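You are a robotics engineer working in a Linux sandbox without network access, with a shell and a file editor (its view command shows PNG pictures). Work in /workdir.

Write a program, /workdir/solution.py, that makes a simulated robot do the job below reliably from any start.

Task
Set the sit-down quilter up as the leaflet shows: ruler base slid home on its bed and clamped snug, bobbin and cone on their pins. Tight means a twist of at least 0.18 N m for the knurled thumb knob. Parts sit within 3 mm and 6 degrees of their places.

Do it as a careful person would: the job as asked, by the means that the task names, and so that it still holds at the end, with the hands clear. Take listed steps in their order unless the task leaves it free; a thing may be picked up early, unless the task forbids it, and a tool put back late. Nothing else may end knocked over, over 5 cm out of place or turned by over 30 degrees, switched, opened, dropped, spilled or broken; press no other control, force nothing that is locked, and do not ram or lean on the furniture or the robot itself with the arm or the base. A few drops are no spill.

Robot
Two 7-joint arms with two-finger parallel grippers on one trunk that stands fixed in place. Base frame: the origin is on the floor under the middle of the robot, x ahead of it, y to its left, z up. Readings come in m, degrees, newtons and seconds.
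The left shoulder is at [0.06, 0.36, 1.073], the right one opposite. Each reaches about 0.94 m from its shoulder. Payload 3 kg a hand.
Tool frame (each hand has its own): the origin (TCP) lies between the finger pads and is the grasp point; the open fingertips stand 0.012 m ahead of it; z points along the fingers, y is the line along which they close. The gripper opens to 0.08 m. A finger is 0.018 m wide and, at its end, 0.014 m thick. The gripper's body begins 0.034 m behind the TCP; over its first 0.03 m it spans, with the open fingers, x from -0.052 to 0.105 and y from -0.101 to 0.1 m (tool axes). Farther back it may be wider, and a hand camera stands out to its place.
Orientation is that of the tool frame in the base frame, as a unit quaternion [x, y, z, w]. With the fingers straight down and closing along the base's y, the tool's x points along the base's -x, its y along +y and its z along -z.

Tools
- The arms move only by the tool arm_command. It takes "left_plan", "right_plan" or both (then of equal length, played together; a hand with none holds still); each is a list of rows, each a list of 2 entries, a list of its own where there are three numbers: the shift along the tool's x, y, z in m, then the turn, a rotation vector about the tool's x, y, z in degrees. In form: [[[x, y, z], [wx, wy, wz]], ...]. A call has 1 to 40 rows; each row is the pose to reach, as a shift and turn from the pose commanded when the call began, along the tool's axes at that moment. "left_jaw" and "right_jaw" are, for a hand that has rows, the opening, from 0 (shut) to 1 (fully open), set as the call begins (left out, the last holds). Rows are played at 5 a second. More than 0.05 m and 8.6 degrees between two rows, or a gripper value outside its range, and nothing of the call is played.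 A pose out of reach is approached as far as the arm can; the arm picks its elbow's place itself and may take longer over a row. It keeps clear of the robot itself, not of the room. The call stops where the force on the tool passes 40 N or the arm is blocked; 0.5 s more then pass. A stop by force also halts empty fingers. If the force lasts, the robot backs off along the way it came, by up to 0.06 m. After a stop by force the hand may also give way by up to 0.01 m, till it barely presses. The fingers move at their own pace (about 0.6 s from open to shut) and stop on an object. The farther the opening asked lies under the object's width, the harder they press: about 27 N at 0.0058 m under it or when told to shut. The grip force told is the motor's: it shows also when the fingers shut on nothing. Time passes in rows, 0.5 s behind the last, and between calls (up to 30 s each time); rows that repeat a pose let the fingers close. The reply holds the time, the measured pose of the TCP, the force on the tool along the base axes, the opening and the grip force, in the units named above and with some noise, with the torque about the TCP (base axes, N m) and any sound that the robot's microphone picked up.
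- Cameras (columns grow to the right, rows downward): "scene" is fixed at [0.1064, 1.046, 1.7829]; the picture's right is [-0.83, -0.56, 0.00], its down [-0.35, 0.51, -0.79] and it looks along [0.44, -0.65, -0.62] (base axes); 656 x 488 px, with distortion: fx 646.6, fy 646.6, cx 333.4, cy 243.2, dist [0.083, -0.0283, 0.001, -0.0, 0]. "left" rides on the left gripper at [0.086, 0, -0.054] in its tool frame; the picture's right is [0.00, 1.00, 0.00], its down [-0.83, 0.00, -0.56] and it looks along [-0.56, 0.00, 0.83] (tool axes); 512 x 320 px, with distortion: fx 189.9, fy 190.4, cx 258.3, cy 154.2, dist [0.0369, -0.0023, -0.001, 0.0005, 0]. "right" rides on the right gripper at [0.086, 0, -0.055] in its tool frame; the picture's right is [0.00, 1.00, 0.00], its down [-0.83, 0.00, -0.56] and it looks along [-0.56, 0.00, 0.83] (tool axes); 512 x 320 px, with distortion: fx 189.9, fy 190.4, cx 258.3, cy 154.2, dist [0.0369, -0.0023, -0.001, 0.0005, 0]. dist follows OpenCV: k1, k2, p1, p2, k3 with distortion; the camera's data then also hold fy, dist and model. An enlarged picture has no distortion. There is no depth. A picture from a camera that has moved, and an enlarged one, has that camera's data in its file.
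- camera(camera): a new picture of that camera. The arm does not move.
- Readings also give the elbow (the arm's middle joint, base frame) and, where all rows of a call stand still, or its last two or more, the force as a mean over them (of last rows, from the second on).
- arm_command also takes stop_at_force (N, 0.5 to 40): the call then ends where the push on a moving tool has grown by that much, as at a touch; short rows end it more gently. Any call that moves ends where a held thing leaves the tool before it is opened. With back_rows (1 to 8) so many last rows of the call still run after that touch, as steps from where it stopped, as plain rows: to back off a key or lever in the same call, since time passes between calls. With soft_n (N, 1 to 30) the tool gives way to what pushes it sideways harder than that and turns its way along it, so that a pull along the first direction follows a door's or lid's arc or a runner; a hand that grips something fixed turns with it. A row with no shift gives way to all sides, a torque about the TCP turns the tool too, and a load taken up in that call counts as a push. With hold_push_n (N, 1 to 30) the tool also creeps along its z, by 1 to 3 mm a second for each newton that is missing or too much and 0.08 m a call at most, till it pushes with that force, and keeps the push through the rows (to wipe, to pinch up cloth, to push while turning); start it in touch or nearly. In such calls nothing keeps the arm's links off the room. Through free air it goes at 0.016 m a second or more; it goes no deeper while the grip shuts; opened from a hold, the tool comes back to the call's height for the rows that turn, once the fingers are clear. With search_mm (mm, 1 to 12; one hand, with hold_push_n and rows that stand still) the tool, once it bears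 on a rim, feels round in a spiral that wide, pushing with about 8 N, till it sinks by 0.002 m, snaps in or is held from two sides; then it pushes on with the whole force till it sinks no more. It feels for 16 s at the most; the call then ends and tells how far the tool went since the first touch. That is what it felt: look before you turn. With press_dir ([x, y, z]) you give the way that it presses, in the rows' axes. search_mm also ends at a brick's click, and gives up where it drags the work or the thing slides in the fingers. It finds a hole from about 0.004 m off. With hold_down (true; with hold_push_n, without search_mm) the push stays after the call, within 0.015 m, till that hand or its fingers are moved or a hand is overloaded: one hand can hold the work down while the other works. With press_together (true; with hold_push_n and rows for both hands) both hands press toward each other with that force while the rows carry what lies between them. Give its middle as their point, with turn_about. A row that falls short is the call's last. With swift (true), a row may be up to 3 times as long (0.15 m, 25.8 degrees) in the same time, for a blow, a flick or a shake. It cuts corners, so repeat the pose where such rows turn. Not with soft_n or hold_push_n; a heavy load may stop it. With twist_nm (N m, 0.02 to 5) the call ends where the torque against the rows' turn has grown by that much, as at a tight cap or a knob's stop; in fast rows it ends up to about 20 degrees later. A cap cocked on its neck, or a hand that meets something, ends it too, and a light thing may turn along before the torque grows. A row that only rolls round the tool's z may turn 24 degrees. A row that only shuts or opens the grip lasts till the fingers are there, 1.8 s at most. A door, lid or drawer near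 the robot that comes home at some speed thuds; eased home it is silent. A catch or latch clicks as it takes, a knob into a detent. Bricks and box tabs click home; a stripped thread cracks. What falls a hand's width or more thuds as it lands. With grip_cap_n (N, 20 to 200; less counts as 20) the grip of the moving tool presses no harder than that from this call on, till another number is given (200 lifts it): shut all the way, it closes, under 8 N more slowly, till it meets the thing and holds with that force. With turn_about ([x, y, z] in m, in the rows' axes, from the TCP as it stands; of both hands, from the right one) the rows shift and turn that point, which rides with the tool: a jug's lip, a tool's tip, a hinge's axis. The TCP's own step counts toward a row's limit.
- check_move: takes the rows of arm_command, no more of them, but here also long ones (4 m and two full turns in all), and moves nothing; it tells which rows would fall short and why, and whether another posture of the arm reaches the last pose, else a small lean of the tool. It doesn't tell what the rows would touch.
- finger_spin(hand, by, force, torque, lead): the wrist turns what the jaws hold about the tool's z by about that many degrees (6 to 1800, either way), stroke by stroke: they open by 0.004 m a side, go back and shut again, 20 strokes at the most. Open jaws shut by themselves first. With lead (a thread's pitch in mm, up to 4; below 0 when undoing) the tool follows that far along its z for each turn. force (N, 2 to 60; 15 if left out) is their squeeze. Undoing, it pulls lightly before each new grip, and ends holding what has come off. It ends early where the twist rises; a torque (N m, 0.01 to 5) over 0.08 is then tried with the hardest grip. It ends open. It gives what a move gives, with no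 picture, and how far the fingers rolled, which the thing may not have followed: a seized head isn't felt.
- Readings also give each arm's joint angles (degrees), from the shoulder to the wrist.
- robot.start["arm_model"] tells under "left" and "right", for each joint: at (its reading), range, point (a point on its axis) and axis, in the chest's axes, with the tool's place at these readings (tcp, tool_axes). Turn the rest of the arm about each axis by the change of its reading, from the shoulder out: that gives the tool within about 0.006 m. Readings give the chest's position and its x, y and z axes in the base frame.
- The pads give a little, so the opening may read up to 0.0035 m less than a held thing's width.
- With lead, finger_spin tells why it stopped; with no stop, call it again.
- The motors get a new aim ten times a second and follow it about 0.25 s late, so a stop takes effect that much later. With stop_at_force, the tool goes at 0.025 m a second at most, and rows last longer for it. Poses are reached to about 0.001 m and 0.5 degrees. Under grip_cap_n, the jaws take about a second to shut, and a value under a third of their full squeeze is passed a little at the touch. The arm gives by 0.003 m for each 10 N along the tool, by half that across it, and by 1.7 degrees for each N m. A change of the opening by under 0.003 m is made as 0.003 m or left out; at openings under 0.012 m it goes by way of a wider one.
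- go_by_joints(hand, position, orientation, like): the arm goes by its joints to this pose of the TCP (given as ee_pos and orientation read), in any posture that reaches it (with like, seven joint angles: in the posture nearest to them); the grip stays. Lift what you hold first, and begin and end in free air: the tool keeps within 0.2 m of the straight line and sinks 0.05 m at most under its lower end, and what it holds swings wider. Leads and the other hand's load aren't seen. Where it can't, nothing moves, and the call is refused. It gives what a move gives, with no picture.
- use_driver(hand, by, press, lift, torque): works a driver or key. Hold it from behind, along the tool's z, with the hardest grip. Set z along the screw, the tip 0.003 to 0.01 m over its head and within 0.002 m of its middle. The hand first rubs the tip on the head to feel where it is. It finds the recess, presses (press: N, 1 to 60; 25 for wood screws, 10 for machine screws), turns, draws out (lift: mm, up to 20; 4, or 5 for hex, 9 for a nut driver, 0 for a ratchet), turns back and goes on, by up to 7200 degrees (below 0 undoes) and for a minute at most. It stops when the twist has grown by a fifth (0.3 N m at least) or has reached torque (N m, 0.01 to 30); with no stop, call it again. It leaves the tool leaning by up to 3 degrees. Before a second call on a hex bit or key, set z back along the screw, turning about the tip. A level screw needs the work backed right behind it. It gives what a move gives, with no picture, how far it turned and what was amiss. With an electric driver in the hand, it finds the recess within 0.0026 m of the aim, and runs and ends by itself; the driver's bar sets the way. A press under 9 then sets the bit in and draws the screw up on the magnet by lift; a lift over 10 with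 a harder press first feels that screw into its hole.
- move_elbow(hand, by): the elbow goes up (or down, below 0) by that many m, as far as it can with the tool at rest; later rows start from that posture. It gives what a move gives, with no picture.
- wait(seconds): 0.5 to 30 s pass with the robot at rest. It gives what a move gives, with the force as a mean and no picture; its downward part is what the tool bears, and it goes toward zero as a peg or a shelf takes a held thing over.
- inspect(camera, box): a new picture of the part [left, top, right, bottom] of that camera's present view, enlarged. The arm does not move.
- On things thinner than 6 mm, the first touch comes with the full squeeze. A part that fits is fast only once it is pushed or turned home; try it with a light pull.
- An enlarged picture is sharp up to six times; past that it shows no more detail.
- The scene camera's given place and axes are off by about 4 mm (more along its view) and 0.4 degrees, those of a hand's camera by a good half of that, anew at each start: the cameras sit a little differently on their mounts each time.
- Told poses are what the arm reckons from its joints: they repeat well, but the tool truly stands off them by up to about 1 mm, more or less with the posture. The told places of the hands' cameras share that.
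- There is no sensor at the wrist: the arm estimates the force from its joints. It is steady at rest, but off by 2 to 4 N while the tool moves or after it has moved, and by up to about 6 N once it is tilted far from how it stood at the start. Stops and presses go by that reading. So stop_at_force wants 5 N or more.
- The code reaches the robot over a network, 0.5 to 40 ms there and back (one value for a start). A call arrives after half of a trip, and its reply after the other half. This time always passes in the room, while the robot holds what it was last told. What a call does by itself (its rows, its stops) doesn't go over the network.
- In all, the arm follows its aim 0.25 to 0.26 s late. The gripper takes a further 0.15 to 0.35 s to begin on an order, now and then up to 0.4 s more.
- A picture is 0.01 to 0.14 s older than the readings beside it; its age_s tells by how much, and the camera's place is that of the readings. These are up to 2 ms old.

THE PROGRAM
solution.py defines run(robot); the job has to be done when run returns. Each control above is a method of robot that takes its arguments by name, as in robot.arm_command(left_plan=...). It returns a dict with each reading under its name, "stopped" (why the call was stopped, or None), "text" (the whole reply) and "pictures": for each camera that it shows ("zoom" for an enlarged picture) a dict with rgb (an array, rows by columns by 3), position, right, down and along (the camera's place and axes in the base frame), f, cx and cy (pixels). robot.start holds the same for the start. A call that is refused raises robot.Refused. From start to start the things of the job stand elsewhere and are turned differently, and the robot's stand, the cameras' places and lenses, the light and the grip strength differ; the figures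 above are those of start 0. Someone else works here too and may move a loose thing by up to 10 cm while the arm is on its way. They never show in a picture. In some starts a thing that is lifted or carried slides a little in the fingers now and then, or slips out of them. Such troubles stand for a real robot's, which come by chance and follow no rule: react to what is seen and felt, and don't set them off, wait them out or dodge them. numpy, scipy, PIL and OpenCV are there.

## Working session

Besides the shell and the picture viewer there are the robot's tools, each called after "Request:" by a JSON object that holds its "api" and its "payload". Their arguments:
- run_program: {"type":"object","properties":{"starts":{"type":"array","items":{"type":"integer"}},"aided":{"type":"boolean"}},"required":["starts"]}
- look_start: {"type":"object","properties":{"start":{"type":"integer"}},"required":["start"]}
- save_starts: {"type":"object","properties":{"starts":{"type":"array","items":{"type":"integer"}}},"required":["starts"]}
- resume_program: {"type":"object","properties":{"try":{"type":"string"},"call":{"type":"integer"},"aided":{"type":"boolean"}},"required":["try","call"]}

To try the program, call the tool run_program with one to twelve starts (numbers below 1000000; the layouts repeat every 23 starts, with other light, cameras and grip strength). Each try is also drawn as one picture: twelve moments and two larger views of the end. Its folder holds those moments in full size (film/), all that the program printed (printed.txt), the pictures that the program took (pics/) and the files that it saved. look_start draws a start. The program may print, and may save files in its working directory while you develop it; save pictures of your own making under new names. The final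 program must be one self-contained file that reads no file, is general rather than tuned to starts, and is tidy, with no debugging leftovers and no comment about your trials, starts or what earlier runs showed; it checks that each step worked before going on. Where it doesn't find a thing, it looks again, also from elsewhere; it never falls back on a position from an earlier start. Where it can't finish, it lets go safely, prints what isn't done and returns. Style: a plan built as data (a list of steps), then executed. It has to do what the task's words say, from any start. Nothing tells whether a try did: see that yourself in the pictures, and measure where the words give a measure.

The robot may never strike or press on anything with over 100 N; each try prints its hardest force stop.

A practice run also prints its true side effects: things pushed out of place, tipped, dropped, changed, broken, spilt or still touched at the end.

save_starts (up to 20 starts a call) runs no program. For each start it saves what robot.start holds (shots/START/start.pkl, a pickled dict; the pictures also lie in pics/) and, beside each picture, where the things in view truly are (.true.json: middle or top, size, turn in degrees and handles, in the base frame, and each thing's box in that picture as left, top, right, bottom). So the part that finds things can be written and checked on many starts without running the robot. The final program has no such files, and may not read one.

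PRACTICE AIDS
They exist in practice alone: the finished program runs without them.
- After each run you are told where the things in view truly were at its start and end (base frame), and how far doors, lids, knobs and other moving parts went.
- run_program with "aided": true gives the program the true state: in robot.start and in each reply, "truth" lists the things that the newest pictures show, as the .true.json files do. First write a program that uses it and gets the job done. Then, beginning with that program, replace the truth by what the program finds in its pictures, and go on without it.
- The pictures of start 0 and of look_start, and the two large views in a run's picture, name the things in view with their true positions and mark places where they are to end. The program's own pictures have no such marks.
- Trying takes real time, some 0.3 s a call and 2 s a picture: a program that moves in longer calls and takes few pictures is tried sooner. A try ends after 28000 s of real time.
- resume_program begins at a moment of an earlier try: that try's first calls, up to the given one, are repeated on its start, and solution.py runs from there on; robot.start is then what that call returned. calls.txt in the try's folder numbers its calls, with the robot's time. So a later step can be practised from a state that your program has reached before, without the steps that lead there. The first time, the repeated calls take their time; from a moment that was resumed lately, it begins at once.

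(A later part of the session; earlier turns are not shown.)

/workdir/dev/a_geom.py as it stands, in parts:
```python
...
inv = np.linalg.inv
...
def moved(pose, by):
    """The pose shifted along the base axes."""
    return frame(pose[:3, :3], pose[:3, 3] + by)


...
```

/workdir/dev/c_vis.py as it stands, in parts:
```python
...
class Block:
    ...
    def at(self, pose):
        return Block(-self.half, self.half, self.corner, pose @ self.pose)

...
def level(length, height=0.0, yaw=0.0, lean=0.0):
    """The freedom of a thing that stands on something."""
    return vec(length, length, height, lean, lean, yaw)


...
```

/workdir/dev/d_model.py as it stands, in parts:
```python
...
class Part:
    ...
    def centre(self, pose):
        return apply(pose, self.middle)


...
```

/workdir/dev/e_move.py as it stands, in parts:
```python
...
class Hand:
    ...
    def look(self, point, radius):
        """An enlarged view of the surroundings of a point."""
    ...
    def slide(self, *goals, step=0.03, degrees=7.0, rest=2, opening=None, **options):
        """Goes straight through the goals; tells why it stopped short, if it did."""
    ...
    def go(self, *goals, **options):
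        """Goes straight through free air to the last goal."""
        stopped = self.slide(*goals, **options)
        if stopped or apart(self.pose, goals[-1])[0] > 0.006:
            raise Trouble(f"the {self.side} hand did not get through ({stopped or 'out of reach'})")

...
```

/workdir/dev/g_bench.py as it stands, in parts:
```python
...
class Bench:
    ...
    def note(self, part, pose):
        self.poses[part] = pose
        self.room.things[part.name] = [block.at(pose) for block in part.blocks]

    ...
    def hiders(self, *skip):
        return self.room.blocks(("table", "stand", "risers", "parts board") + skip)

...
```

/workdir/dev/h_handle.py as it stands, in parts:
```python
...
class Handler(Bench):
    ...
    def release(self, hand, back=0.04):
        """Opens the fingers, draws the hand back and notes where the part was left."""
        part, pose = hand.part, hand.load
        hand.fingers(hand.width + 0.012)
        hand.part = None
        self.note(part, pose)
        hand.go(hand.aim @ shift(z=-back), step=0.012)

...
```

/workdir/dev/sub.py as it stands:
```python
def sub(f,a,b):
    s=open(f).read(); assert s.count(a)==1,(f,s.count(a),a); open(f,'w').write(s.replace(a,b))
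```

```bash
cd /workdir/dev && cat h_handle.py
```

```text
# ---------------------------------------------------------------- taking and setting down

class Grip:
    """Where the tool stands in a part's frame, how wide the part is there and how little the grip is liked."""

    def __init__(self, pose, width, cost=0.0):
        self.pose, self.width, self.cost = pose, width, cost
        self.opening = max(width + 0.011, 0.03)


def from_above(width, tips, tilt, at=(0, 0), yaw=0, cost=0.0):
    """A grip whose fingertips go down to the given height; a positive tilt raises the camera."""
    tool = turn(Z, yaw) @ DOWN @ turn(Y, tilt)
    anchor = apply(tool, (-0.006 * np.sin(np.radians(2 * tilt)), 0, 0.012))
    lowest = apply(tool, [(x, 0, 0.012) for x in (-0.009, 0.009)])[:, 2].min()
    return Grip(moved(tool, (at[0] - anchor[0], at[1] - anchor[1], tips - lowest)), width, cost + abs(tilt) / 200)


def across(width, height, tilt, short=0.003, cost=0.0):
    """A grip on a turned part at a height of its axis, with the TCP short of the axis."""
    return Grip(shift(z=height) @ DOWN @ turn(Y, tilt) @ shift(z=-short), width, cost)


class Goal:
    """A pose for a part.

    lead is the way back from it to where its approach begins, near names the things that it is fitted to,
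    and twist is how far it must be possible to turn it there about its axis.
    """

    def __init__(self, pose, lead=0.025 * Z, near=(), twist=0, cost=0.0):
        self.pose, self.lead, self.near, self.twist, self.cost = pose, lead, near, twist, cost

    def path(self, pose, grip):
        at = pose @ grip.pose
        twisted = [pose @ turn(Z, k * self.twist) @ grip.pose for k in (-1, 1, 0) if self.twist]
        return [moved(at, self.lead), at, *twisted, at @ shift(z=-0.04)]


TILTS = (0, 15, -15, 30, -28, 45, -45, 60)
CARRY_GRIPS = {
    BOBBIN: [from_above(0.025, 0.0012, tilt) for tilt in TILTS + (66,)],
    WASHER: [from_above(0.0218, 0.0008, tilt) for tilt in TILTS[:5]],
    KNOB: [from_above(0.015, KNOB_HEAD + 0.008, tilt) for tilt in TILTS] + [
        across(0.015, 0.037, 70, 0.002), across(0.028, 0.01, 90), across(0.028, 0.01, -90)],
    CONE: [from_above(0.0216, 0.0885, tilt) for tilt in TILTS] + [
        across(0.041, 0.06, tilt, cost=0.5) for tilt in (65, 90, -65, -90)],
    JAW: [from_above(0.052, 0.0012 - JAW_THICK, tilt, (0, y), yaw, abs(y) * 5)
          for tilt in TILTS[:6] for yaw in (90, -90) for y in (0, -0.02, 0.02)]}
CARRY_GRIPS[JAW] += [Grip(side @ from_above(0.052, 0.001 - JAW_THICK, tilt, (0, 0.018), 90).pose, 0.052, 0.3)
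                     for side in (np.eye(4), JAW_FLIP) for tilt in (45, 52)]
Move = collections.namedtuple("Move", "cost hand grip posture pick put")


def spins(part, pose):
    """The poses in which a part looks the same."""
    if not part.turned:
        return [pose]
    return [pose @ twin @ turn(Z, yaw) for twin in UPRIGHT + part.twins for yaw in range(0, 360, 15)]


class Handler(Bench):
    """Picks parts up, keeps track of how they sit in the fingers, and sets them down."""

    def roomy(self, paths, cost, *surroundings):
        """Those of the paths that leave the hand room, as (cost, path)."""
        rooms = self.room.hand_room([path[1] for path in paths], *surroundings)
        kept = np.flatnonzero(rooms > 0.003)
        if len(kept):
            rooms[kept] = self.room.hand_room([along(paths[i]) for i in kept], *surroundings).min(1)
        return [(cost + max(1 - room / 0.014, 0), path) for path, room in zip(paths, rooms) if room > 0.003]

    def pick_paths(self, part, grip):
        """Ways in and out, along the fingers or from straight above."""
        found, floor = [], underside(part, self.poses[part])
        for upright in (0, 1):
            paths = []
            for pose in spins(part, self.poses[part]):
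                at = pose @ grip.pose
                back = Z if upright else -at[:3, 2]
                paths.append([moved(at, 0.07 * back), at, moved(at, 0.015 * Z), moved(at, 0.015 * Z + 0.025 * back)])
            found += self.roomy(paths, 0.15 * upright, grip.opening, (part.name,), floor, ("risers",))
        return found

    def put_paths(self, part, grip, goals):
        found = []
        for goal in goals:
            paths = [goal.path(pose, grip) for pose in spins(part, goal.pose)]
            floor = underside(part, goal.pose) if goal.lead[2] > 0.01 else TABLE
            found += self.roomy(paths, goal.cost, grip.width + 0.012, (part.name,), floor, goal.near)
        return found

    def plan(self, part, grips, goals, hands=None):
        """The cheapest move that brings a part to one of the goals, or None."""
        queue, tolls, moves, tries = [], {}, [], 0
        for grip in grips:
            picks = self.pick_paths(part, grip)
            puts = self.put_paths(part, grip, goals) if picks else []
            for (pick_cost, pick), (put_cost, put), hand in itertools.product(picks, puts, hands or self.hands):
                turning = np.arccos(np.clip((np.sum(pick[1][:3, :3] * put[1][:3, :3]) - 1) / 2, -1, 1))
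                reach = sum(abs(path[1][1, 3] - hand.kin.shoulder[1, 3]) for path in (pick, put))
                cost = grip.cost + pick_cost + put_cost + turning / 5 + reach / 4
                queue.append((cost, len(queue), 0, hand, grip, pick, put))
        heapq.heapify(queue)
        while queue and tries < (6 if moves else 16):
            cost, number, checked, hand, grip, pick, put = heapq.heappop(queue)
            if moves and cost + 0.7 * apart(pick[1], put[1])[0] + 0.15 > moves[0].cost:
                break
            if checked < 2:
                path = (pick, put)[checked]
                if (hand, id(path)) not in tolls:
                    tolls[hand, id(path)] = 1 - hand.posture_for(path)[0]
                if tolls[hand, id(path)] < 0.8:
                    heapq.heappush(queue, (cost + tolls[hand, id(path)], number, checked + 1, hand, grip, pick, put))
                continue
            tries += 1
            load = apply(inv(grip.pose), part.corners)
            for toll, way in self.room.ways(pick[-1], put[0], grip.width, load, (part.name,)):
                postures = hand.postures_along(way[1:], put, pick)
                if postures is not None:
                    moves = sorted(moves + [Move(cost + toll, hand, grip, postures[0], pick, put)], key=lambda m: m.cost)
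                    break
        if moves: print("plan", part.name, moves[0].hand.side, round(moves[0].cost, 2), tries, np.round([moves[0].pick[1][:3, 2], moves[0].put[1][:3, 2]], 2).tolist())  # dev
        return moves[0] if moves else None

    def close_in(self, hand, part, grip, lead):
        """Approaches a part while watching it; tells whether it still lies where it was seen."""
        views = []
        for share_of_way in (1, 0.45):
            pose = self.poses[part]
            if views:
                hand.go(moved(pose @ grip.pose, share_of_way * lead), step=0.02)
            views.append(hand.look(part.centre(pose), 1.3 * part.radius + 0.012))
            pose, share = fit(part.features, pose, views, level(0.006, 0.001, 4), 0.006, self.hiders(part.name))
            certainty = evidence(part.features, pose, views[-1:], 0.0015, self.hiders(part.name))
            print("  close", part.name, round(share, 2), round(certainty, 2), pose[:3, 3] - self.poses[part][:3, 3])  # dev
            if share < 0.35 or certainty < 0.35:
                return False
            upright = part.turned and abs(pose[2, 2]) > 0.9
            self.note(part, frame(self.poses[part][:3, :3], pose[:3, 3]) if upright else pose)
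        return True

    def look_again(self, hand, part):
        self.forget(part)
        if not self.search(part, [hand.look(part.centre(self.poses[part]), part.radius + 0.11)], hand):
            self.find(part)

    def pick(self, hand, part, grip, path, posture):
        """Picks a part up; if it is not where it was seen, finds it again and says no."""
        self.note(part, path[1] @ inv(grip.pose))
        self.stand_by(hand.other)
        hand.travel(path, grip.opening, posture)
        if self.close_in(hand, part, grip, path[0][:3, 3] - path[1][:3, 3]) and self.grasp(hand, part, grip):
            miss = hand.aim[:3, 3] - path[1][:3, 3]
            hand.go(*[moved(pose, miss) for pose in path[2:]], step=0.008)
            self.check_hold(hand)
            return True
        hand.go(path[0], opening=grip.opening)
        self.look_again(hand, part)
        return False

    def fetch(self, part, grips, goals, hands=None):
        """Brings a part to where its approach to a goal begins. Gives the hand and the goal's pose, or None."""
        for _ in range(4):
            move = self.plan(part, grips, goals, hands)
            if not move:
                return None
            _, hand, grip, posture, pick, put = move
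            if self.pick(hand, part, grip, pick, posture):
                hand.carry(put)
                self.check_hold(hand)
                return hand, put[1] @ inv(grip.pose)
        raise Trouble(f"the {part.name} could not be gripped")

    def within_grasp(self, part):
        """Whether a hand can easily pick the part up where it lies."""
        return any(hand.posture_for(path)[0] > 0.25 + cost / 4 for grip in CARRY_GRIPS[part]
                   for cost, path in self.pick_paths(part, grip) for hand in self.hands)

    def presses(self, part):
        """The best ways to set the shut fingers' tips on top of a part, as (hand, tool pose)."""
        pose, found = self.poses[part], []
        top = shift(*part.centre(pose)[:2], max(block.at(pose).top for block in part.blocks))
        for roll in (0, -7, 7):
            tools = [top @ turn(Z, yaw) @ turn(X, roll) @ from_above(0, 0, tilt, (0, 0.009 * np.sign(roll))).pose
                     for tilt in (0, 25, 40, 48, 54, 58) for yaw in range(0, 360, 4)]
            for tool, room in zip(tools, self.room.hand_room(tools, 0, (part.name,))):
                for hand in self.hands if room > 0.002 else ():
                    rating = min(room / 0.012, hand.posture_for([tool])[0])
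                    found += [(rating - abs(roll) / 35, hand, tool)] * bool(rating > 0.15)
        return [press[1:] for press in sorted(found, key=lambda press: -press[0])[:40]]

    def drag_path(self, part):
        """A hand and a path to draw a part along to where it can be picked up, or None."""
        pose, presses = self.poses[part], self.presses(part)
        for length, heading in itertools.product((0.04, 0.08, 0.12, 0.16, 0.2), range(0, 360, 15)):
            way = length * (self.machine @ turn(Z, heading))[:3, 0]
            track = part.centre(pose) + np.linspace(0, 1, 20)[:, None, None] * way
            room = self.room.clearance(track, part.radius, (part.name, "table"), track[0, 0, 2])
            if room.min() < min(room[0] - 0.001, 0.004) or track[-1, 0, 0] < self.room.table_front + 0.04:
                continue
            options = []
            for hand, at in presses:
                for back in (-at[:3, 2], unit(way) + 0.3 * Z):
                    path = [moved(at, 0.06 * back), moved(at, 0.005 * Z), at, moved(at, way), moved(at, way - 0.04 * at[:3, 2])]
                    room = self.room.hand_room(along(along(path)), 0, (part.name,)).min()
                    if room > 0.002 and len(options) < 8:
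                        options.append((min(room / 0.012, hand.posture_for(path)[0]), hand, path))
            best = max(options, key=lambda option: option[0], default=[0])
            self.note(part, moved(pose, way))
            helps = best[0] > 0.15 and self.within_grasp(part)
            self.note(part, pose)
            if helps:
                print("drag", part.name, best[1].side, round(best[0], 2), np.round(way, 2), np.round(best[2][1][:3, 1:3].T, 2).tolist())  # dev
                return best[1:]
        return None

    def drag_out(self, part):
        """Draws a part out of a spot where no hand can close on it."""
        for _ in range(4):
            found = not self.within_grasp(part) and self.drag_path(part)
            if not found:
                return
            hand, path = found
            start, _, at, end, _ = path
            grip = Grip(inv(self.poses[part]) @ at, 0)
            self.stand_by(hand.other)
            hand.travel(path, 0)
            if self.close_in(hand, part, grip, start[:3, 3] - at[:3, 3]):
                at_part = self.poses[part] @ grip.pose
                hand.go(moved(at_part, 0.005 * Z), step=0.008, stop_at_force=10)
                hand.slide(moved(at_part, -0.0025 * Z), step=0.002, stop_at_force=7)
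                hand.slide(moved(hand.aim, end[:3, 3] - at[:3, 3]), step=0.005, stop_at_force=15)
                self.note(part, moved(self.poses[part], (hand.aim[:3, 3] - at_part[:3, 3]) * (1, 1, 0)))
                hand.go(moved(hand.aim, 0.005 * Z), step=0.005)
                start = hand.aim @ shift(z=-0.035)
            hand.go(start, opening=0.03)
            self.look_again(hand, part)

    def grasp(self, hand, part, grip):
        goal = self.poses[part] @ grip.pose
        if hand.slide(goal, step=0.008, stop_at_force=12):
            return False
        hand.settle(goal)
        hand.fingers(0)
        if not -0.004 < hand.gap - grip.width < 0.0015:
            hand.fingers(grip.opening)
            return False
        seat = inv(hand.pose) @ self.poses[part]
        hand.part, hand.width, hand.trail = part, hand.gap, []
        hand.seat = moved(seat, Y * (inv(grip.pose)[1, 3] - seat[1, 3]))
        self.forget(part)
        return True

    def check_hold(self, hand):
        """Looks at how the part sits between the fingers and takes note of any slip."""
        part, pose = hand.part, hand.load
        if not hand.holding:
            raise Trouble(f"the {part.name} has left the fingers")
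        if part is BASE:
            return
        view = hand.look(part.centre(pose), 1.3 * part.radius + 0.008)
        features, tool = part.features + part.marks, hand.pose
        kept, share = fit(features, pose, [view], vec(0.0002, 0.0002, 0.0002, 0.2, 0.2, 0.2), 0.001, about=tool)
        slid, slid_share = fit(features, pose, [view], vec(0.002, 0.0003, 0.002, 0.5, 4, 0.5), 0.005, about=tool)
        print("  hold", part.name, *[f"{s:.2f} {np.round((apply(inv(tool), part.centre(p)) - part.centre(hand.seat)) * 1000, 1)} {np.round(rotation_to(hand.seat, inv(tool) @ p) @ hand.seat[:3, :3].T, 1)}" for s, p in ((share, kept), (slid_share, slid))])  # dev
        hand.seat = inv(tool) @ (slid if slid_share > share + 0.15 else kept)

    def sight(self, hand, features, pose, points, freedom, skip):
        """Refines the pose of something near a hand, from both sides and past what the hand holds."""
        start, views, points = hand.aim, [], apply(pose, points)
        hiders = self.hiders(*skip)
        for side in (-1, 1):
            for aside, back in ((0.05, 0.015), (0.035, 0.03), (0.03, 0.06), (0.03, 0.09), (0.02, 0.12)):
                station = start @ shift(0, side * aside, -back)
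                load = [block.at(station @ hand.seat) for block in hand.part.blocks]
                eye = apply(station, hand.mount[:3, 3])
                if not any(block.hides(eye, points).any() for block in load + hiders) and hand.just_ahead([station], 0.15, 0.015):
                    hand.go(station, step=0.02)
                    views.append(hand.look(points.mean(0), 0.02 + norm(points[0] - points[-1]) / 2))
                    views[-1].hiders += load
                    hand.go(start, step=0.02)
                    break
        seen, share = fit(features, pose, views, freedom, 0.004, hiders, frame(pose[:3, :3], points[0]))
        print("  sight", len(views), round(share, 2), np.round((apply(seen @ inv(pose), points[0]) - points[0]) * 1000, 1), np.round(rotation_to(pose, seen), 2))  # dev
        return seen if share > 0.35 else pose

    def release(self, hand, back=0.04):
        """Opens the fingers, draws the hand back and notes where the part was left."""
        part, pose = hand.part, hand.load
        hand.fingers(hand.width + 0.012)
        hand.part = None
        self.note(part, pose)
        hand.go(hand.aim @ shift(z=-back), step=0.012)

    def put_down(self, hand, pose):
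        """Lowers the held part on to its support and lets it go."""
        goal = pose @ inv(hand.seat)
        hand.go(moved(goal, 0.008 * Z), step=0.012)
        hand.slide(moved(goal, -0.0006 * Z), step=0.002, stop_at_force=8)
        self.release(hand)

    def confirm(self, hand, part, pose, tolerance):
        """Checks that a part which was let go is seen at a pose, from where the hand stands or from the front."""
        point, hiders = part.centre(pose), self.hiders(part.name)
        eyes = [point + self.machine[:3, :3] @ (-0.13, y, z) for z in (0.1, 0.16) for y in (0, 0.06, -0.06)]
        for again in (False, True):
            if not again or self.face(hand, point, eyes):
                view = hand.look(point, 1.3 * part.radius + 0.012)
                seen, share = fit(part.features, pose, [view], level(0.002, 0.001, 4, 4), 0.005, hiders)
                certainty = evidence(part.features, seen, [view], 0.0015, hiders)
                print("  confirm", part.name, round(share, 2), round(certainty, 2), np.round((part.centre(seen) - point) * 1000, 1), np.round(rotation_to(pose, seen), 1))  # dev
                if min(share, certainty) > 0.3 and norm(part.centre(seen) - point) < tolerance:
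                    return seen
        self.forget(part)
        raise Trouble(f"the {part.name} is not seen in its place")

    def recover(self):
        """Empties the hands after a mishap: what they still hold goes back the way it came."""
        for hand in self.hands:
            if hand.holding:
                hand.hop_along(hand.trail[::-1])
                self.put_down(hand, self.poses[hand.part])
            elif hand.part:
                self.poses[hand.part] = shift(*hand.part.centre(hand.load)[:2], TABLE) @ hand.part.stances[0][0]
                hand.part = None
            back = hand.aim @ shift(z=-0.04)
            here, there = self.room.hand_room([hand.aim, back], hand.gap)
            if here < min(there, 0.01):
                hand.slide(back, step=0.01, stop_at_force=15)
```

```bash
cd /workdir/dev && cat i_base.py j_clamp.py
```

```text
# ---------------------------------------------------------------- the ruler base

ROD_GRIPS = [Grip(aimed((0.005, -0.0476, STUD[2]), Z, side * X), 0.027) for side in (-1, 1)]
EDGE_GRIP = Grip(shift(-0.057, -0.028, PLATE / 2) @ turn(Z, 10) @ aimed((0, 0, 0), X, -Y), PLATE)
# How far off the bed's end the base is: before it goes on, where the hand lets go of it, and at home.
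OFF_BED, HALF_ON, HOME = 0.155, 0.01, -0.0346


class BaseFitter(Handler):
    """Turns the ruler base over and slides it on to the bed."""

    def on_bed(self, y, x=0.0, z=0.0):
        return self.machine @ shift(x, y, BED_TOP + z)

    def edge_path(self, base):
        at = base @ EDGE_GRIP.pose
        return [at @ shift(z=-0.05), at, moved(at, 0.05 * Z)]

    def flip_postures(self, base):
        """Postures that lift the base and roll it over while it hangs, so that its weight cannot twist it."""
        path = self.edge_path(base)
        start, end = (self.on_bed(y, 0, 0.003) @ EDGE_GRIP.pose for y in (OFF_BED, HALF_ON))
        hanging = self.machine @ on_plane(-0.08, 0.24, 0.22, 70) @ aimed((0, 0, 0), X, Y) @ turn(X, 72)
        halfway = self.machine @ on_plane(-0.08, 0.19, BED_TOP + 0.006, 45) @ frame(EDGE_GRIP.pose[:3, :3])
        stations = [path[-1], hanging, hanging @ turn(Z, 90), hanging @ turn(Z, 180), halfway, start]
        way = [pose for a, b in zip(stations, stations[1:]) for pose in between(a, b, 0.05, 18)]
        return self.left.postures_along(way, [start, end], path)

    def bring_to_edge(self):
        """Lays the upturned base over the table's edge, where its plate can be gripped."""
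        places = [self.machine @ on_plane(self.table_front - 0.021, y, PLATE, yaw) @ turn(X, 180)
                  @ shift(*-EDGE_GRIP.pose[:2, 3]) for y in (0.22, 0.25, 0.28) for yaw in (55, 50, 60, 45, 70)]
        if any(np.less(apart(place, self.poses[BASE]), (0.008, 6)).all() for place in places):
            return
        for place in places:
            room = self.room.clearance(apply(place, BASE.corners), 0, (BASE.name, "table"))
            if room > 0.01 and self.flip_postures(place) is not None:
                fetched = self.fetch(BASE, ROD_GRIPS, [Goal(place)], [self.left])
                if fetched:
                    self.put_down(*fetched)
                    self.left.go(moved(self.left.aim, 0.11 * Z))
                    return self.look_again(self.left, BASE)
        raise Trouble("the ruler base cannot be brought to the table's edge")

    def turn_over(self):
        """Takes the base by its edge and brings it, right side up, before the bed's free end."""
        hand, path = self.left, self.edge_path(self.poses[BASE])
        postures = self.flip_postures(self.poses[BASE])
        if postures is None:
            raise Trouble("the left arm cannot turn the ruler base over")
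        hand.travel(path, EDGE_GRIP.opening, postures[0])
        if not self.grasp(hand, BASE, EDGE_GRIP):
            hand.go(path[0])
            self.forget(BASE)
            raise Trouble("the ruler base's edge could not be gripped")
        hand.go(path[2], step=0.008)
        hand.hop_along(postures[2:])
        self.check_hold(hand)

    def sight_plate(self, base, freedom):
        """Looks down on the bed and gives the base's pose. While the bed is bare, renews the machine's pose too."""
        hand, middle = self.right, apply(self.machine, (0, 0, BED_TOP))
        eyes = apply(self.machine, [(-0.13, -0.06, 0.4), (-0.17, -0.1, 0.4), (-0.2, -0.14, 0.38), (-0.2, -0.06, 0.3)])
        if not self.face(hand, middle, eyes):
            raise Trouble("the right hand cannot look at the bed")
        views = [hand.look(apply(base, BASE.middle), 0.14), hand.look(middle, 0.07)]
        hiders = [block.at(self.left.pose) for block in self.left.finger_blocks() + [CAMERA]] + self.hiders(BASE.name)
        if self.left.holding:
            machine, share = fit([NEEDLE_PLATE], self.machine, views, level(0.004), 0.005)
            print("  needle", round(share, 2), self.on_machine(machine)[:3, 3] * 1000)  # dev
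            if share > 0.5:
                self.place_machine(machine)
        seen, share = fit([PLATE_TOP], base, views, freedom, 0.008, hiders, shift(*apply(base, EDGE_GRIP.pose[:3, 3])))
        print("  plate", round(share, 2), apply(inv(base), seen[:3, 3]) * 1000, rotation_to(base, seen), self.on_machine(seen)[:3, 3] * 1000)  # dev
        if share < 0.4:
            raise Trouble("the ruler base is not seen at the bed")
        return seen

    def slide_on(self):
        """Slides the held base along the bed until it rests there."""
        hand = self.left
        for x, z in ((0.0005, 0.0012), (0.0015, 0.002), (0.0015, 0), (-0.0005, 0.003)):
            seen = self.sight_plate(hand.load, level(0.006, 0.0005, 4, 0.3))
            if not np.less(apart(seen, hand.load), (0.0015, 0.8)).all():
                hand.seat = inv(hand.pose) @ seen
            start, *way = (pose @ inv(hand.seat) for pose in (
                self.on_bed(OFF_BED, x, z + 0.002), self.on_bed(0.128, x, z + 0.002), self.on_bed(0.118, x, z),
                self.on_bed(HALF_ON, x, z), self.on_bed(HALF_ON)))
            hand.go(start, step=0.01)
            hand.settle(start)
            if not hand.slide(*way, step=0.005, stop_at_force=12) or self.on_machine(hand.load)[1, 3] < HALF_ON + 0.02:
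                return self.let_go_of_plate()
            hand.go(moved(hand.aim, (start[1, 3] - hand.aim[1, 3]) * Y), start, step=0.008)
        raise Trouble("the ruler base does not go on to the bed")

    def let_go_of_plate(self):
        hand, pose = self.left, self.left.load
        hand.fingers(0.024)
        hand.part = None
        self.note(BASE, pose)
        hand.go(moved(hand.aim, self.machine[:3, :3] @ (-0.05, 0.005, 0)), step=0.012)

    def put_base_on(self):
        self.locate(BASE)
        self.bring_to_edge()
        self.turn_over()
        self.slide_on()
        self.stand_by(self.right)

    def push_home(self):
        """Pushes the base along the bed by its shut end until its slot meets the needle plate."""
        def pusher(y, z=0.0):
            return self.on_bed(y + SHUT_END + 0.009, 0, z) @ turn(Y, -tilt) @ aimed((0, 0, 0.005), -Z, Y)

        hand, begin = self.left, self.on_machine(self.poses[BASE])[1, 3] + 0.015
        for tilt in (0, 20, 35, 50):
            path = [pusher(begin, 0.04), pusher(begin), pusher(HOME), pusher(HOME + 0.01), pusher(HOME + 0.01, 0.05)]
            if hand.posture_for(path)[0] > 0.5:
                break
        self.stand_by(self.right)
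        hand.travel(path, 0)
        hand.go(path[1])
        hand.slide(pusher(HOME + 0.004), step=0.005, stop_at_force=12)
        hand.slide(pusher(HOME - 0.004), step=0.001, stop_at_force=7)
        reached = max(self.on_machine(hand.pose)[1, 3] - SHUT_END - 0.009, HOME)
        hand.go(pusher(reached + 0.01), pusher(reached + 0.01, 0.05))
        self.note(BASE, self.on_bed(reached))
        self.stand_by(hand)
        self.check_home()

    def check_home(self):
        seen = self.sight_plate(self.poses[BASE], level(0.004, 0, 1))
        self.note(BASE, seen)
        if norm(apply(inv(self.on_bed(HOME)), seen[:3, 3])) > 0.002:
            raise Trouble("the ruler base is not home")


# ---------------------------------------------------------------- the clamp

class Fitting:
    """How a part goes on to the stud.

    entry is its pose as it meets the stud's tip, in the base's axes. It is pushed on to the given depth,
    and is well on from the depth called enough. It may be twisted so far either way to ease it.
    """

    def __init__(self, entry, grips, depth, enough, twist):
        self.entry, self.grips, self.depth, self.enough, self.twist = entry, grips, depth, enough, twist


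THREAD_START, THREAD_END, THREAD_PITCH = 0.018, 0.0254, 0.00125
FITTINGS = {
    JAW: Fitting(aimed((-JAW_THICK, 0.002, 0.025), -X, -Y),
                 [from_above(0.052, 0.002 - JAW_THICK, tilt, (0, y), -90, 10 * abs(y + 0.01) + tilt / 150)
                  for tilt in (-10, -20, -28) for y in (-0.01, 0, -0.02)], 0.039, 0.032, 0),
    WASHER: Fitting(aimed((0, 0, 0), -X, Z),
                    [from_above(0.0218, 0.0008, tilt, cost=tilt / 150) for tilt in (-10, -20, -28)], 0.0135, 0.011, 8),
    KNOB: Fitting(aimed((-KNOB_LENGTH, 0, 0), X, -Z),
                  [Grip(shift(0.004) @ across(0.028, 0.01, tilt, 0).pose, 0.028, cost)
                   for tilt, cost in ((133, 0), (125, 0.1))], THREAD_START, 0.015, 18)}
JAW_DEPTH = 0.041
SQUARING_GRIP = from_above(0.058, 0.0045 - JAW_THICK, -24, (0, 0.014), -90)
# A thumb knob that holds this twist (N m) in so many strokes running is tight; the pads slip soon after.
TWIST, TIGHT_STROKES, MOST_STROKES = 0.3, 5, 140


def stroke(knob, grip, first, last, depth, gain=0.0):
    """Tool poses that turn the knob from one angle to another at a depth on the stud, going deeper by gain."""
    return [knob @ shift(z=depth + k * gain - THREAD_END) @ turn(Z, first + k * (last - first)) @ grip.pose
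            for k in np.linspace(0, 1, int(abs(last - first) / 6) + 2)]


class ClampFitter(BaseFitter):
    """Puts jaw, washer and knob on the ruler base's stud and tightens the knob."""

    def on_stud(self, part, base, depth):
        return base @ shift(*STUD) @ shift(depth) @ FITTINGS[part].entry

    def stud_goal(self, part):
        fitting, base = FITTINGS[part], self.on_bed(HOME)
        return Goal(self.on_stud(part, base, fitting.depth - 0.004), -(fitting.depth + 0.014) * base[:3, 0],
                    (BASE.name, "machine"), fitting.twist)

    def push_on(self, hand, pose):
        """Pushes the held part on to the stud; where it misses, tries a little higher and lower."""
        part, start = hand.part, hand.aim
        spin = frame((inv(self.stud_goal(part).pose) @ pose)[:3, :3])
        for height in (0.0004, 0.002, -0.0014, 0.0036, -0.003):
            base = self.sight(hand, ROD_ENDS, self.poses[BASE], [STUD, GUIDE], level(0.003, 0.001, 0.3), (BASE.name,))
            self.note(BASE, base)
            self.check_hold(hand)

            def tool(depth, rise=0.0, twist=0.0):
                seat = self.on_stud(part, moved(base, (height + rise) * Z), depth) @ turn(Z, twist) @ spin
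                return seat @ inv(hand.seat)

            depth = self.feel_along(hand, tool, FITTINGS[part])
            if depth >= FITTINGS[part].enough:
                hand.go(tool(depth - 0.0005, -0.0012))
                self.release(hand)
                return self.confirm(hand, part, self.on_stud(part, base, depth), 0.006)
            hand.go(tool(-0.008), start, step=0.003)
        raise Trouble(f"the {part.name} does not go on to the stud")

    def feel_along(self, hand, tool, fitting):
        """Advances step by step, easing the part where it catches; tells how deep it went freely.

        The loose base tips under a light push, so a catch shows only as a small, steady force.
        """
        def push_at(depth):
            stopped = hand.slide(tool(depth, rise), step=0.001, stop_at_force=8)
            if not hand.holding:
                raise Trouble(f"the {hand.part.name} has left the fingers")
            return np.inf if stopped else -hand.read("mean force") @ self.machine[:3, 0]

        hand.go(tool(-0.008), step=0.008)
        hand.settle(tool(-0.008))
        rise, catches, free_depth = 0.0, 0, 0.0
        unloaded = min(np.median([push_at(depth) for depth in (-0.005, -0.003, -0.001)]), 5)
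        for depth in np.linspace(0.0015, fitting.depth, int(fitting.depth / 0.0022) + 2):
            push = push_at(depth) - unloaded
            print("   feel", round(depth * 1000, 1), round(push, 1), np.round(hand.read("mean force"), 1))  # dev
            if push < 3.5:
                free_depth = depth
            elif depth >= fitting.enough + 0.002 or catches == 2 + int(depth / 0.009):
                return free_depth
            else:
                rise, catches = 0.0007, catches + 1
                hand.slide(*[tool(depth, rise, k * fitting.twist) for k in (-1, 1, 0)], degrees=5)
        return free_depth

    def base_at_home(self):
        """The base's pose, shifted so that a hand that works on the clamp keeps it home."""
        return self.poses[BASE] @ shift(0, min(HOME + 0.001 - self.on_machine(self.poses[BASE])[1, 3], 0) - 0.0003)

    def reach_for_knob(self):
        """Brings up the hand that turns the knob farthest in one stroke; gives it, its grip, that twist and its path."""
        base = self.base_at_home()
        knob = self.on_stud(KNOB, base, THREAD_END)
        hands = sorted(self.hands, key=lambda hand: norm(hand.pose[:3, 3] - knob[:3, 3]))
        for hand, twist, grip in itertools.product(hands, (25, 18, 10), FITTINGS[KNOB].grips):
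            goal = Goal(knob, -0.008 * base[:3, 0], (BASE.name,), twist)
            paths = sorted(self.put_paths(KNOB, grip, [goal]), key=lambda option: apart(hand.pose, option[1][1])[1])
            for _, path in paths:
                if hand.posture_for(path[-1:] + path)[0] > 0.15:
                    self.stand_by(hand.other)
                    hand.travel(path[-1:] + path, grip.opening)
                    return hand, grip, twist, path
        raise Trouble("no hand can turn the knob")

    def tighten(self, depth=THREAD_START):
        """Screws the knob on stroke by stroke until it is finger tight."""
        hand, grip, twist, path = self.reach_for_knob()
        knob, opening, held = path[1] @ inv(grip.pose), grip.width + 0.008, 0
        hand.go(*stroke(knob, grip, 0, -twist, depth), step=0.008, stop_at_force=15)
        for _ in range(MOST_STROKES):
            hand.aim = moved(hand.aim, 0.3 * (hand.pose[:3, 3] - hand.aim[:3, 3]))
            forth = stroke(knob, grip, -twist, twist, depth, 0.0006)
            hand.send(forth[:1] * 6, 0)
            if abs(hand.gap - grip.width) > 0.004:
                break
            felt = hand.send(forth[1:], twist_nm=TWIST)
            held = held + 1 if felt else 0
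            print("   stroke", _, held, round(depth * 1000, 1), hand.read("force"), hand.read("wrist_torque"), hand.read("grasp_force"))  # dev
            if felt:
                hand.slide(forth[-1], degrees=5)
            if held == TIGHT_STROKES:
                break
            depth = min(depth + THREAD_PITCH * twist / 180, THREAD_END)
            hand.send([hand.aim] * 6 + stroke(knob, grip, twist, -twist, depth), opening)
        hand.fingers(opening)
        hand.go(path[1], path[-1], step=0.012)
        self.note(KNOB, knob)
        if held < TIGHT_STROKES:
            raise Trouble("the knob does not come tight")
        self.confirm(hand, KNOB, knob, 0.004)

    def ease_knob(self):
        """Undoes the knob by about a quarter turn."""
        hand, grip, twist, path = self.reach_for_knob()
        back = stroke(path[1] @ inv(grip.pose), grip, twist, -twist, THREAD_END)
        hand.go(path[1], back[0], step=0.008, stop_at_force=15)
        for _ in range(50 // twist):
            hand.send(back[:1] * 6 + back, 0)
            hand.send(back[-1:] * 6 + back[::-1], grip.width + 0.008)
        hand.go(path[1], path[-1], step=0.012)

    def jaw_lean(self):
        """Looks at the clamp from the front and tells by how many degrees the jaw leans."""
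        upright = self.on_stud(JAW, self.poses[BASE], JAW_DEPTH)
        point = JAW.centre(upright)
        eyes = [point + self.machine[:3, :3] @ (-0.17, y, z) for z in (0.02, 0.05, 0.08) for y in (0, 0.05, -0.05)]
        hiders = [block.at(self.poses[part]) for part in (BASE, KNOB) for block in part.blocks[:2]]
        for hand in sorted(self.hands, key=lambda hand: norm(hand.pose[:3, 3] - point)):
            self.stand_by(hand.other)
            if self.face(hand, point, eyes):
                view, seen = hand.look(point, 0.055), upright
                for _ in range(2):
                    seen, share = fit(JAW.features, seen, [view], level(0.004, 0.003, 3, 8), 0.005, hiders)
                print("  jaw", round(share, 2), (seen[:3, 3] - upright[:3, 3]) * 1000, rotation_to(upright, seen))  # dev
                if share > 0.5:
                    return abs(rotation_to(upright, seen)[2])
        raise Trouble("the clamp jaw is not seen on its rods")

    def square_jaw(self):
        """Where the turning knob has rolled the jaw on its rods, eases the knob and pinches the jaw straight."""
        for tolerance in (2.5, 2.5, 3.5, 5):
            if self.jaw_lean() < tolerance:
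                return
            self.ease_knob()
            at = self.on_stud(JAW, self.base_at_home(), JAW_DEPTH) @ SQUARING_GRIP.pose
            path = [at @ shift(z=-0.05), at]
            hand = max(self.hands, key=lambda hand: hand.posture_for(path)[0] - norm(hand.pose[:3, 3] - at[:3, 3]))
            self.stand_by(hand.other)
            hand.travel(path, SQUARING_GRIP.opening)
            if not hand.slide(at, step=0.008, stop_at_force=8):
                hand.fingers(0)
                hand.fingers(SQUARING_GRIP.opening)
            hand.go(path[0], step=0.012)
            self.tighten(THREAD_END)
        raise Trouble("the clamp jaw leans")
```

```bash
cd /workdir/dev && cat k_job.py; cat x0.py y0.py mk.sh rs.sh tr.sh; cat logrob.py
```

```text
# ---------------------------------------------------------------- the job

# For each pin: the seat under it, its length and its outlines.
PIN_OF = {BOBBIN: (BOBBIN_SEAT, BOBBIN_PIN_LENGTH, BOBBIN_PIN), CONE: (CONE_SEAT, CONE_PIN_LENGTH, CONE_PIN)}
# Where parts may wait (the machine's frame), and how they are set down there.
BESIDE_MACHINE = grid((-0.2, -0.02, 0.02), (-0.55, -0.45, 0.02), (0, 0, 1))
BEFORE_MACHINE = grid((-0.22, -0.12, 0.02), (-0.2, 0.02, 0.02), (0, 0, 1))
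BEYOND_BED = grid((-0.17, -0.11, 0.03), (0.16, 0.33, 0.04), (0, 0, 1))
PARKED = {CONE: UPRIGHT, BOBBIN: UPRIGHT, WASHER: UPRIGHT,
          KNOB: [turn(Z, yaw) @ KNOB_LYING for yaw in (0, -35, 35, -70, 70)],
          JAW: [on_plane(0, 0, JAW_THICK, yaw) for yaw in (-90, -130, -50, 90)]}
STOOD_UP = [turn(Z, yaw) @ JAW_STANDING for yaw in (0, -30, 180, -150, -60, -120)]
WORK_SPACE = Block((-0.4, -0.3, 0.04), (0.15, 0.45, 0.3))


class Job(ClampFitter):
    """The steps of the leaflet, and the moving of parts that stand in their way."""

    def use(self, part):
        """The grips and the goal with which a part is fitted."""
        if part in FITTINGS:
            return FITTINGS[part].grips, [self.stud_goal(part)]
        seat, length, _ = PIN_OF[part]
        return CARRY_GRIPS[part], [Goal(self.machine @ shift(*seat), (length + 0.015) * Z, ("pins",))]

    def fitting_cost(self, part, pose):
        """What it takes to fit a part from a pose once the base is on; infinite if it would be in the way there."""
        if self.poses[BASE][2, 2] < 0 and WORK_SPACE.distance(apply(self.on_machine(pose), part.corners)).min() < 0:
            return np.inf
        poses, things = dict(self.poses), dict(self.room.things)
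        self.note(BASE, self.on_bed(HOME))
        self.note(part, pose)
        move = self.plan(part, *self.use(part))
        self.poses, self.room.things = poses, things
        return move.cost if move else np.inf

    def free_spots(self, part):
        """The part's own spot and others on the table, well apart from each other, the clearest and nearest first."""
        pose = self.poses[part]
        points = apply(self.machine, np.vstack([BESIDE_MACHINE, BEFORE_MACHINE, BEYOND_BED]))
        if self.poses[BASE][2, 2] < 0:
            points = points[:-len(BEYOND_BED)]
        room = self.room.clearance(points[:, None] + 0.01 * Z, part.radius, (part.name, "table"))
        costs = 8 * np.maximum(0.06 - room, 0) + 0.5 * norm(points - pose[:3, 3], axis=1)
        spots = [vec(*part.centre(pose)[:2], underside(part, pose))] * (len(PARKED[part]) > 1)
        for index in np.argsort(costs):
            if room[index] > 0.015 and all(norm(points[index] - spot) > 0.05 for spot in spots):
                spots.append(points[index])
        return spots

    def parking_goals(self, part):
        """Poses at the spot from where a part, first moved there, is fitted most easily."""
        face_down = part is JAW and self.poses[JAW][2, 2] < -0.5
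        choices = []
        for spot in self.free_spots(part):
            poses = [frame(self.machine[:3, :3], spot) @ rest for rest in (STOOD_UP if face_down else PARKED[part])]
            goals = [Goal(pose, cost=self.fitting_cost(part, pose)) for pose in poses
                     if self.room.clearance(apply(pose, part.corners), 0, (part.name,), spot[2] + 0.001) > 0.004]
            goals = [goal for goal in goals if goal.cost < np.inf]
            move = self.plan(part, CARRY_GRIPS[part], goals) if goals else None
            if move:
                choices.append((move.cost, goals))
                print("park", part.name, np.round(apply(inv(self.machine), spot), 2), round(move.cost, 2))  # dev
            if len(choices) == 3 or move and move.cost < 2:
                break
        return min(choices, key=lambda choice: choice[0], default=(0, []))[1]

    def make_handy(self, part):
        """Moves a part, if need be, to a spot from where it can be fitted; tells whether it lies at one."""
        self.locate(part)
        self.drag_out(part)
        if self.fitting_cost(part, self.poses[part]) < np.inf:
            return True
        fetched = self.fetch(part, CARRY_GRIPS[part], self.parking_goals(part))
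        if fetched:
            self.put_down(*fetched)
        return bool(fetched)

    def clear_the_way(self):
        """Moves the tall parts out of the work space, and others from where the base would shut them in."""
        for part in (CONE, KNOB, BOBBIN, JAW, WASHER):
            if not self.make_handy(part) and part in (CONE, KNOB):
                raise Trouble(f"the {part.name} cannot be moved out of the way")

    def mount(self, part):
        self.locate(part)
        fetched = self.fetch(part, *self.use(part)) or self.make_handy(part) and self.fetch(part, *self.use(part))
        if not fetched:
            raise Trouble(f"no hand can bring the {part.name} to its place")
        (self.push_on if part in FITTINGS else self.lower_on)(*fetched)

    def lower_on(self, hand, pose):
        """Lowers the held part over its pin; where it lands on the pin's tip, feels for the bore."""
        part, start = hand.part, hand.aim
        seat, length, outlines = PIN_OF[part]
        for _ in range(3):
            machine = self.sight(hand, outlines, self.machine, [seat, seat + length * Z], level(0.003, 0.001), ("pins",))
            self.check_hold(hand)
            place = frame(pose[:3, :3], apply(machine, seat))
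            goal = place @ inv(hand.seat)
            hand.go(moved(goal, (length + 0.004) * Z), step=0.008)
            hand.settle(hand.aim)
            hand.slide(moved(goal, -0.0006 * Z), step=0.002, stop_at_force=8)
            if hand.holding and hand.pose[2, 3] > goal[2, 3] + 0.003:
                hand.send([hand.aim] * 10, hold_push_n=8, search_mm=5, press_dir=(-hand.aim[2, :3]).tolist())
            print("   lowered", (hand.load[:3, 3] - place[:3, 3]) * 1000)  # dev
            if hand.holding and hand.pose[2, 3] < goal[2, 3] + 0.003:
                self.release(hand)
                return self.confirm(hand, part, place, 0.003)
            hand.go(moved(hand.aim, (start[2, 3] - hand.aim[2, 3]) * Z), start, step=0.008)
        raise Trouble(f"the {part.name} does not go on to its pin")

    def stand_clear(self):
        for hand in self.hands:
            self.stand_by(hand)


PLAN = [
    ("find the machine and its parts", Job.take_stock),
    ("clear the way", Job.clear_the_way),
    ("put the ruler base on the bed", Job.put_base_on),
    ("slide the ruler base home", Job.push_home),
    ("put the clamp jaw on its rods", Job.mount, JAW),
    ("put the washer on the stud", Job.mount, WASHER),
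    ("put the knob on the stud", Job.mount, KNOB),
    ("tighten the knob", Job.tighten),
    ("set the clamp jaw straight", Job.square_jaw),
    ("put the bobbin on its pin", Job.mount, BOBBIN),
    ("put the cone on its pin", Job.mount, CONE),
    ("take the hands clear", Job.stand_clear),
]
TRIES = 4


def attempt(job, action, *arguments):
    """Carries out an action; gives what went wrong, or None."""
    try:
        action(job, *arguments)
    except Trouble as trouble:
        print("TROUBLE", trouble)  # dev
        return trouble
    return None


def run(robot):
    job = Job(robot)
    for number, (name, *step) in enumerate(PLAN):
        print("STEP", name); save(job, f"step{number}")  # dev
        for _ in range(TRIES):
            trouble = attempt(job, *step)
            if not trouble:
                break
            attempt(job, Job.recover)
        else:
            attempt(job, Job.stand_clear)
            print(f"Stopped: {trouble}. Not done: {'; '.join(name for name, *_ in PLAN[number:])}.")
            return
    print("The quilter is set up.")
import pickle
def viewpose(point,az,el,dist,roll=0):
    d=turn(Z,az)[:3,:3]@vec(np.cos(np.radians(el)),0,-np.sin(np.radians(el)))
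    return aimed(point-dist*d,d,turn(Z,az)[:3,:3]@Y)@turn(Z,roll)@inv(NOMINAL_MOUNT)
def up(P,h): return moved(P,h*Z)
def scenezoom(J,point,r):
    p=J.left.robot.start['pictures']['scene']; d=point-p['position']
    u=p['cx']+p['f']*(d@p['right'])/(d@p['along']); v=p['cy']+p['f']*(d@p['down'])/(d@p['along']); w=p['f']*r/(d@p['along'])
    J.left.call('inspect',camera='scene',box=[int(max(0,u-1.34*w)),int(max(0,v-w)),int(min(655,u+1.34*w)),int(min(487,v+w))])
def save(J,name='state'):
    r=J.left.robot
    extra={k:v for k,v in J.__dict__.items() if k not in('room','hands','left','right','poses','views')}
    pickle.dump(dict(start=r.start,room={k:[(b.half,b.corner,b.pose) for b in v] for k,v in J.room.things.items()},front=J.room.table_front,extra=extra,poses={p.name:P for p,P in J.poses.items()},
        hands=[dict(mount=h.mount,aim=h.aim,seat=h.seat,trail=h.trail[-40:],width=h.width,part=h.part and h.part.name) for h in J.hands]),open(name+'.pkl','wb'))
    print('SAVED',name,'at call',r.n)
def restore(robot,cls,path):
    S=pickle.load(open(f'/workdir/runs/{path}.pkl','rb')); now=dict(robot.start); robot.start=S['start']
    J=cls(robot); J.left.readings.update(now); J.room.things={k:[Block(-h,h,c,p) for h,c,p in v] for k,v in S['room'].items()}; J.room.table_front=S['front']; J.__dict__.update(S['extra'])
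    names={p.name:p for p in LOOSE+[BOARD]}
    J.poses={names[k]:v for k,v in S['poses'].items()}
    for h,d in zip(J.hands,S['hands']): h.__dict__.update(d); h.part=names.get(d['part'])
    return J
def roll_of(J,hand,tag):
    B=J.poses[BASE]; P=J.on_stud(JAW,B,0.039); hid=[b.at(B) for b in PLATE_BLOCKS]
    v=hand.look(JAW.centre(P),0.06); s=P
    for k in range(2): s,sh=fit(JAW.features,s,[v],level(0.004,0.003,3,8),0.005,hid)
    print('ROLL',tag,round(sh,2),(s[:3,3]-P[:3,3])*1000,rotation_to(P,s))
def resume_run(path, first):
    def run(robot):
        job = restore(robot, Job, path)
        Job0 = globals()['Job']; globals()['Job'] = lambda robot: job
        for n in ('take_stock','recover','stand_clear'): setattr(globals()['Job'], n, getattr(Job0, n))
        del PLAN[:first]
        global save
        s0 = save; save = lambda J, name: s0(J, f"step{int(name[4:]) + first}")
        run0(robot)
    return run
run0 = run
#!/bin/bash
cd /workdir/dev; cat [a-z]_*.py "$@" logrob.py > ../solution.py; python3 -m py_compile ../solution.py
#!/bin/bash
# rs.sh NNN_startX step [extra files] : build a program that resumes from that step
cd /workdir/dev; echo "run = resume_run('$1/step$2', $2)" > /tmp/z.py; ./mk.sh x0.py y0.py "${@:3}" /tmp/z.py; grep "SAVED step$2" ../runs/$1/trace.txt; head -1 ../runs/$1/calls.txt
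#!/bin/bash
# tr.sh [dir] : trace without the plain moves, runs of plans, poor matches, strokes
d=${1:-$(ls -d /workdir/runs/*_start* | tail -1)}; grep -E -v "^\[|^SAVED|torque grew" $d/trace.txt | awk '
function flush(){ if(n)print p" (x"n")"; n=0; if(m)print "    ("m" poor matches)"; m=0; if(f!="")print "   feel"f; f=""; if(s!="")print "   strokes "s; s=""}
/^plan/{p=$0;n++;next} /^ +match/{if($NF<0.4){m++;next}} /^ +feel/{f=f" "$3; next} /^ +stroke/{s=s $3; next} {flush(); print} END{flush()}' | cut -c1-${W:-150}; grep -E 'STOP|REFUSED' $d/trace.txt | grep -v twist_nm | sed -E 's/ M\[.*STOP stopped/ /' | cut -c1-170


# ---- development harness
import pickle as _pk
class _Log:
    def __init__(s,robot):
        s._r=robot; s.start=robot.start; s.Refused=robot.Refused; s._f=open('log.pkl','wb'); _pk.dump(('start',{},robot.start),s._f); s._f.flush(); s.n=0
    def __getattr__(s,name):
        fn=getattr(s._r,name)
        def call(**k):
            s.n+=1
            try: r=fn(**k)
            except s.Refused as e:
                print(f'[{s.n}] {name} REFUSED {e}'); raise
            _pk.dump((name,k,dict(r)),s._f); s._f.flush()
            if name not in('inspect','camera','check_move'):
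                for h in ('left','right'):
                    if h+'_plan' in k or k.get('hand')==h or (name=='wait' and h=='left'):
                        o={a:(round(b,3) if isinstance(b,float) else b) for a,b in k.items() if not a.endswith('_plan') and a not in('position','orientation','like','hand','press_dir')}
                        print(f"[{s.n}] {name[:3]} {h[0]}{len(k.get(h+'_plan',[]))} t{r['t']:.0f} {r[h+'_ee_pos']} F{r.get(h+'_mean force',r[h+'_force'])} M{r[h+'_wrist_torque']} g{r[h+'_finger_gap']}/{r[h+'_grasp_force']} q{[round(x) for x in r[h+'_joint angles']]} {o or ''} {'STOP '+str(r['stopped']) if r['stopped'] else ''}".replace(', ',','))
                extra=[l for l in r['text'].split('\n') if not l.startswith(('t:','left_','right_','chest')) and 'joints allow a turn' not in l and 'stops so far' not in l]
                if extra: print('      ',extra)
            return r
        return call
_run=run
def run(robot):
    np.set_printoptions(precision=4,suppress=True,linewidth=160)
    import contextlib,traceback,time
    t0=time.process_time()
    with open('trace.txt','w',buffering=1) as f, contextlib.redirect_stdout(f):
        try: _run(_Log(robot))
        except Exception: traceback.print_exc(file=f)
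    print('cpu %.0f'%(time.process_time()-t0), open('trace.txt').read().strip().split('\n')[-1][:200])
```

```bash
cd /workdir/dev && python3 - <<'E'
from sub import sub
sub('h_handle.py','level(0.006, 0.001, 4), 0.006, self.hiders(part.name))','level(0.006, 0.0002, 4), 0.006, self.hiders(part.name))')
sub('h_handle.py','if share < 0.35 or certainty < 0.35:','if share < (0.35 if certainty > 0.35 else 0.55):')
sub('h_handle.py','''        goal = pose @ inv(hand.seat)
        hand.go(moved(goal, 0.008 * Z), step=0.012)
        hand.slide(moved(goal, -0.0006 * Z), step=0.002, stop_at_force=8)
        self.release(hand)
''','''        part, goal = hand.part, pose @ inv(hand.seat)
        hand.go(moved(goal, 0.008 * Z), step=0.012)
        hand.slide(moved(goal, -0.0006 * Z), step=0.002, stop_at_force=8)
        self.release(hand)
        self.note(part, pose)
''')
sub('h_handle.py','''                hand.go(moved(at_part, 0.005 * Z), step=0.008, stop_at_force=10)
                hand.slide(moved(at_part, -0.0025 * Z), step=0.002, stop_at_force=7)
                hand.slide(moved(hand.aim, end[:3, 3] - at[:3, 3]), step=0.005, stop_at_force=15)
                self.note(part, moved(self.poses[part], (hand.aim[:3, 3] - at_part[:3, 3]) * (1, 1, 0)))
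                hand.go(moved(hand.aim, 0.005 * Z), step=0.005)
''','''                hand.slide(moved(at_part, 0.002 * Z), step=0.008, stop_at_force=8)
                hand.slide(moved(at_part, -0.008 * Z), step=0.001, stop_at_force=7)
                pressed = moved(hand.aim, -0.001 * Z)
                hand.look(part.centre(self.poses[part]), 0.05)  # dev
                hand.slide(pressed, moved(pressed, end[:3, 3] - at[:3, 3]), step=0.005, stop_at_force=20)
                self.note(part, moved(self.poses[part], (hand.aim[:3, 3] - at_part[:3, 3]) * (1, 1, 0)))
                hand.look(part.centre(self.poses[part]), 0.05)  # dev
                hand.go(moved(hand.aim, 0.006 * Z), step=0.005)
''')
E
echo 'del PLAN[2:]' > z2.py; ./mk.sh x0.py z2.py; cat sub.py last.sh; ls ../runs | tail -5
```

```text
def sub(f,a,b):
    s=open(f).read(); assert s.count(a)==1,(f,s.count(a),a); open(f,'w').write(s.replace(a,b))
#!/bin/bash
# last.sh [n pics] [cols] : montage of the last n zooms of the newest run
cd /workdir/dev; python3 - "$@" <<'P'
import sys,glob,devlib as D,os
a=sys.argv[1:]; n=int(a[0]) if a else 6; cols=int(a[1]) if len(a)>1 else 3
d=a[2] if len(a)>2 else sorted(glob.glob('/workdir/runs/*_start*'))[-1]
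L=D.readlog(d); z=[(i,r['pictures']['zoom']['rgb']) for i,(nm,k,r) in enumerate(L) if nm=='inspect'][-n:]
import cv2
z=[(i,p if p.shape[1]==512 else cv2.resize(p,(430,320),interpolation=cv2.INTER_AREA)) for i,p in z]
print(d,[i for i,_ in z]); D.show([p for _,p in z],cols)
P
042_start4
043_start10
043_start3
043_start8
044_start3
```

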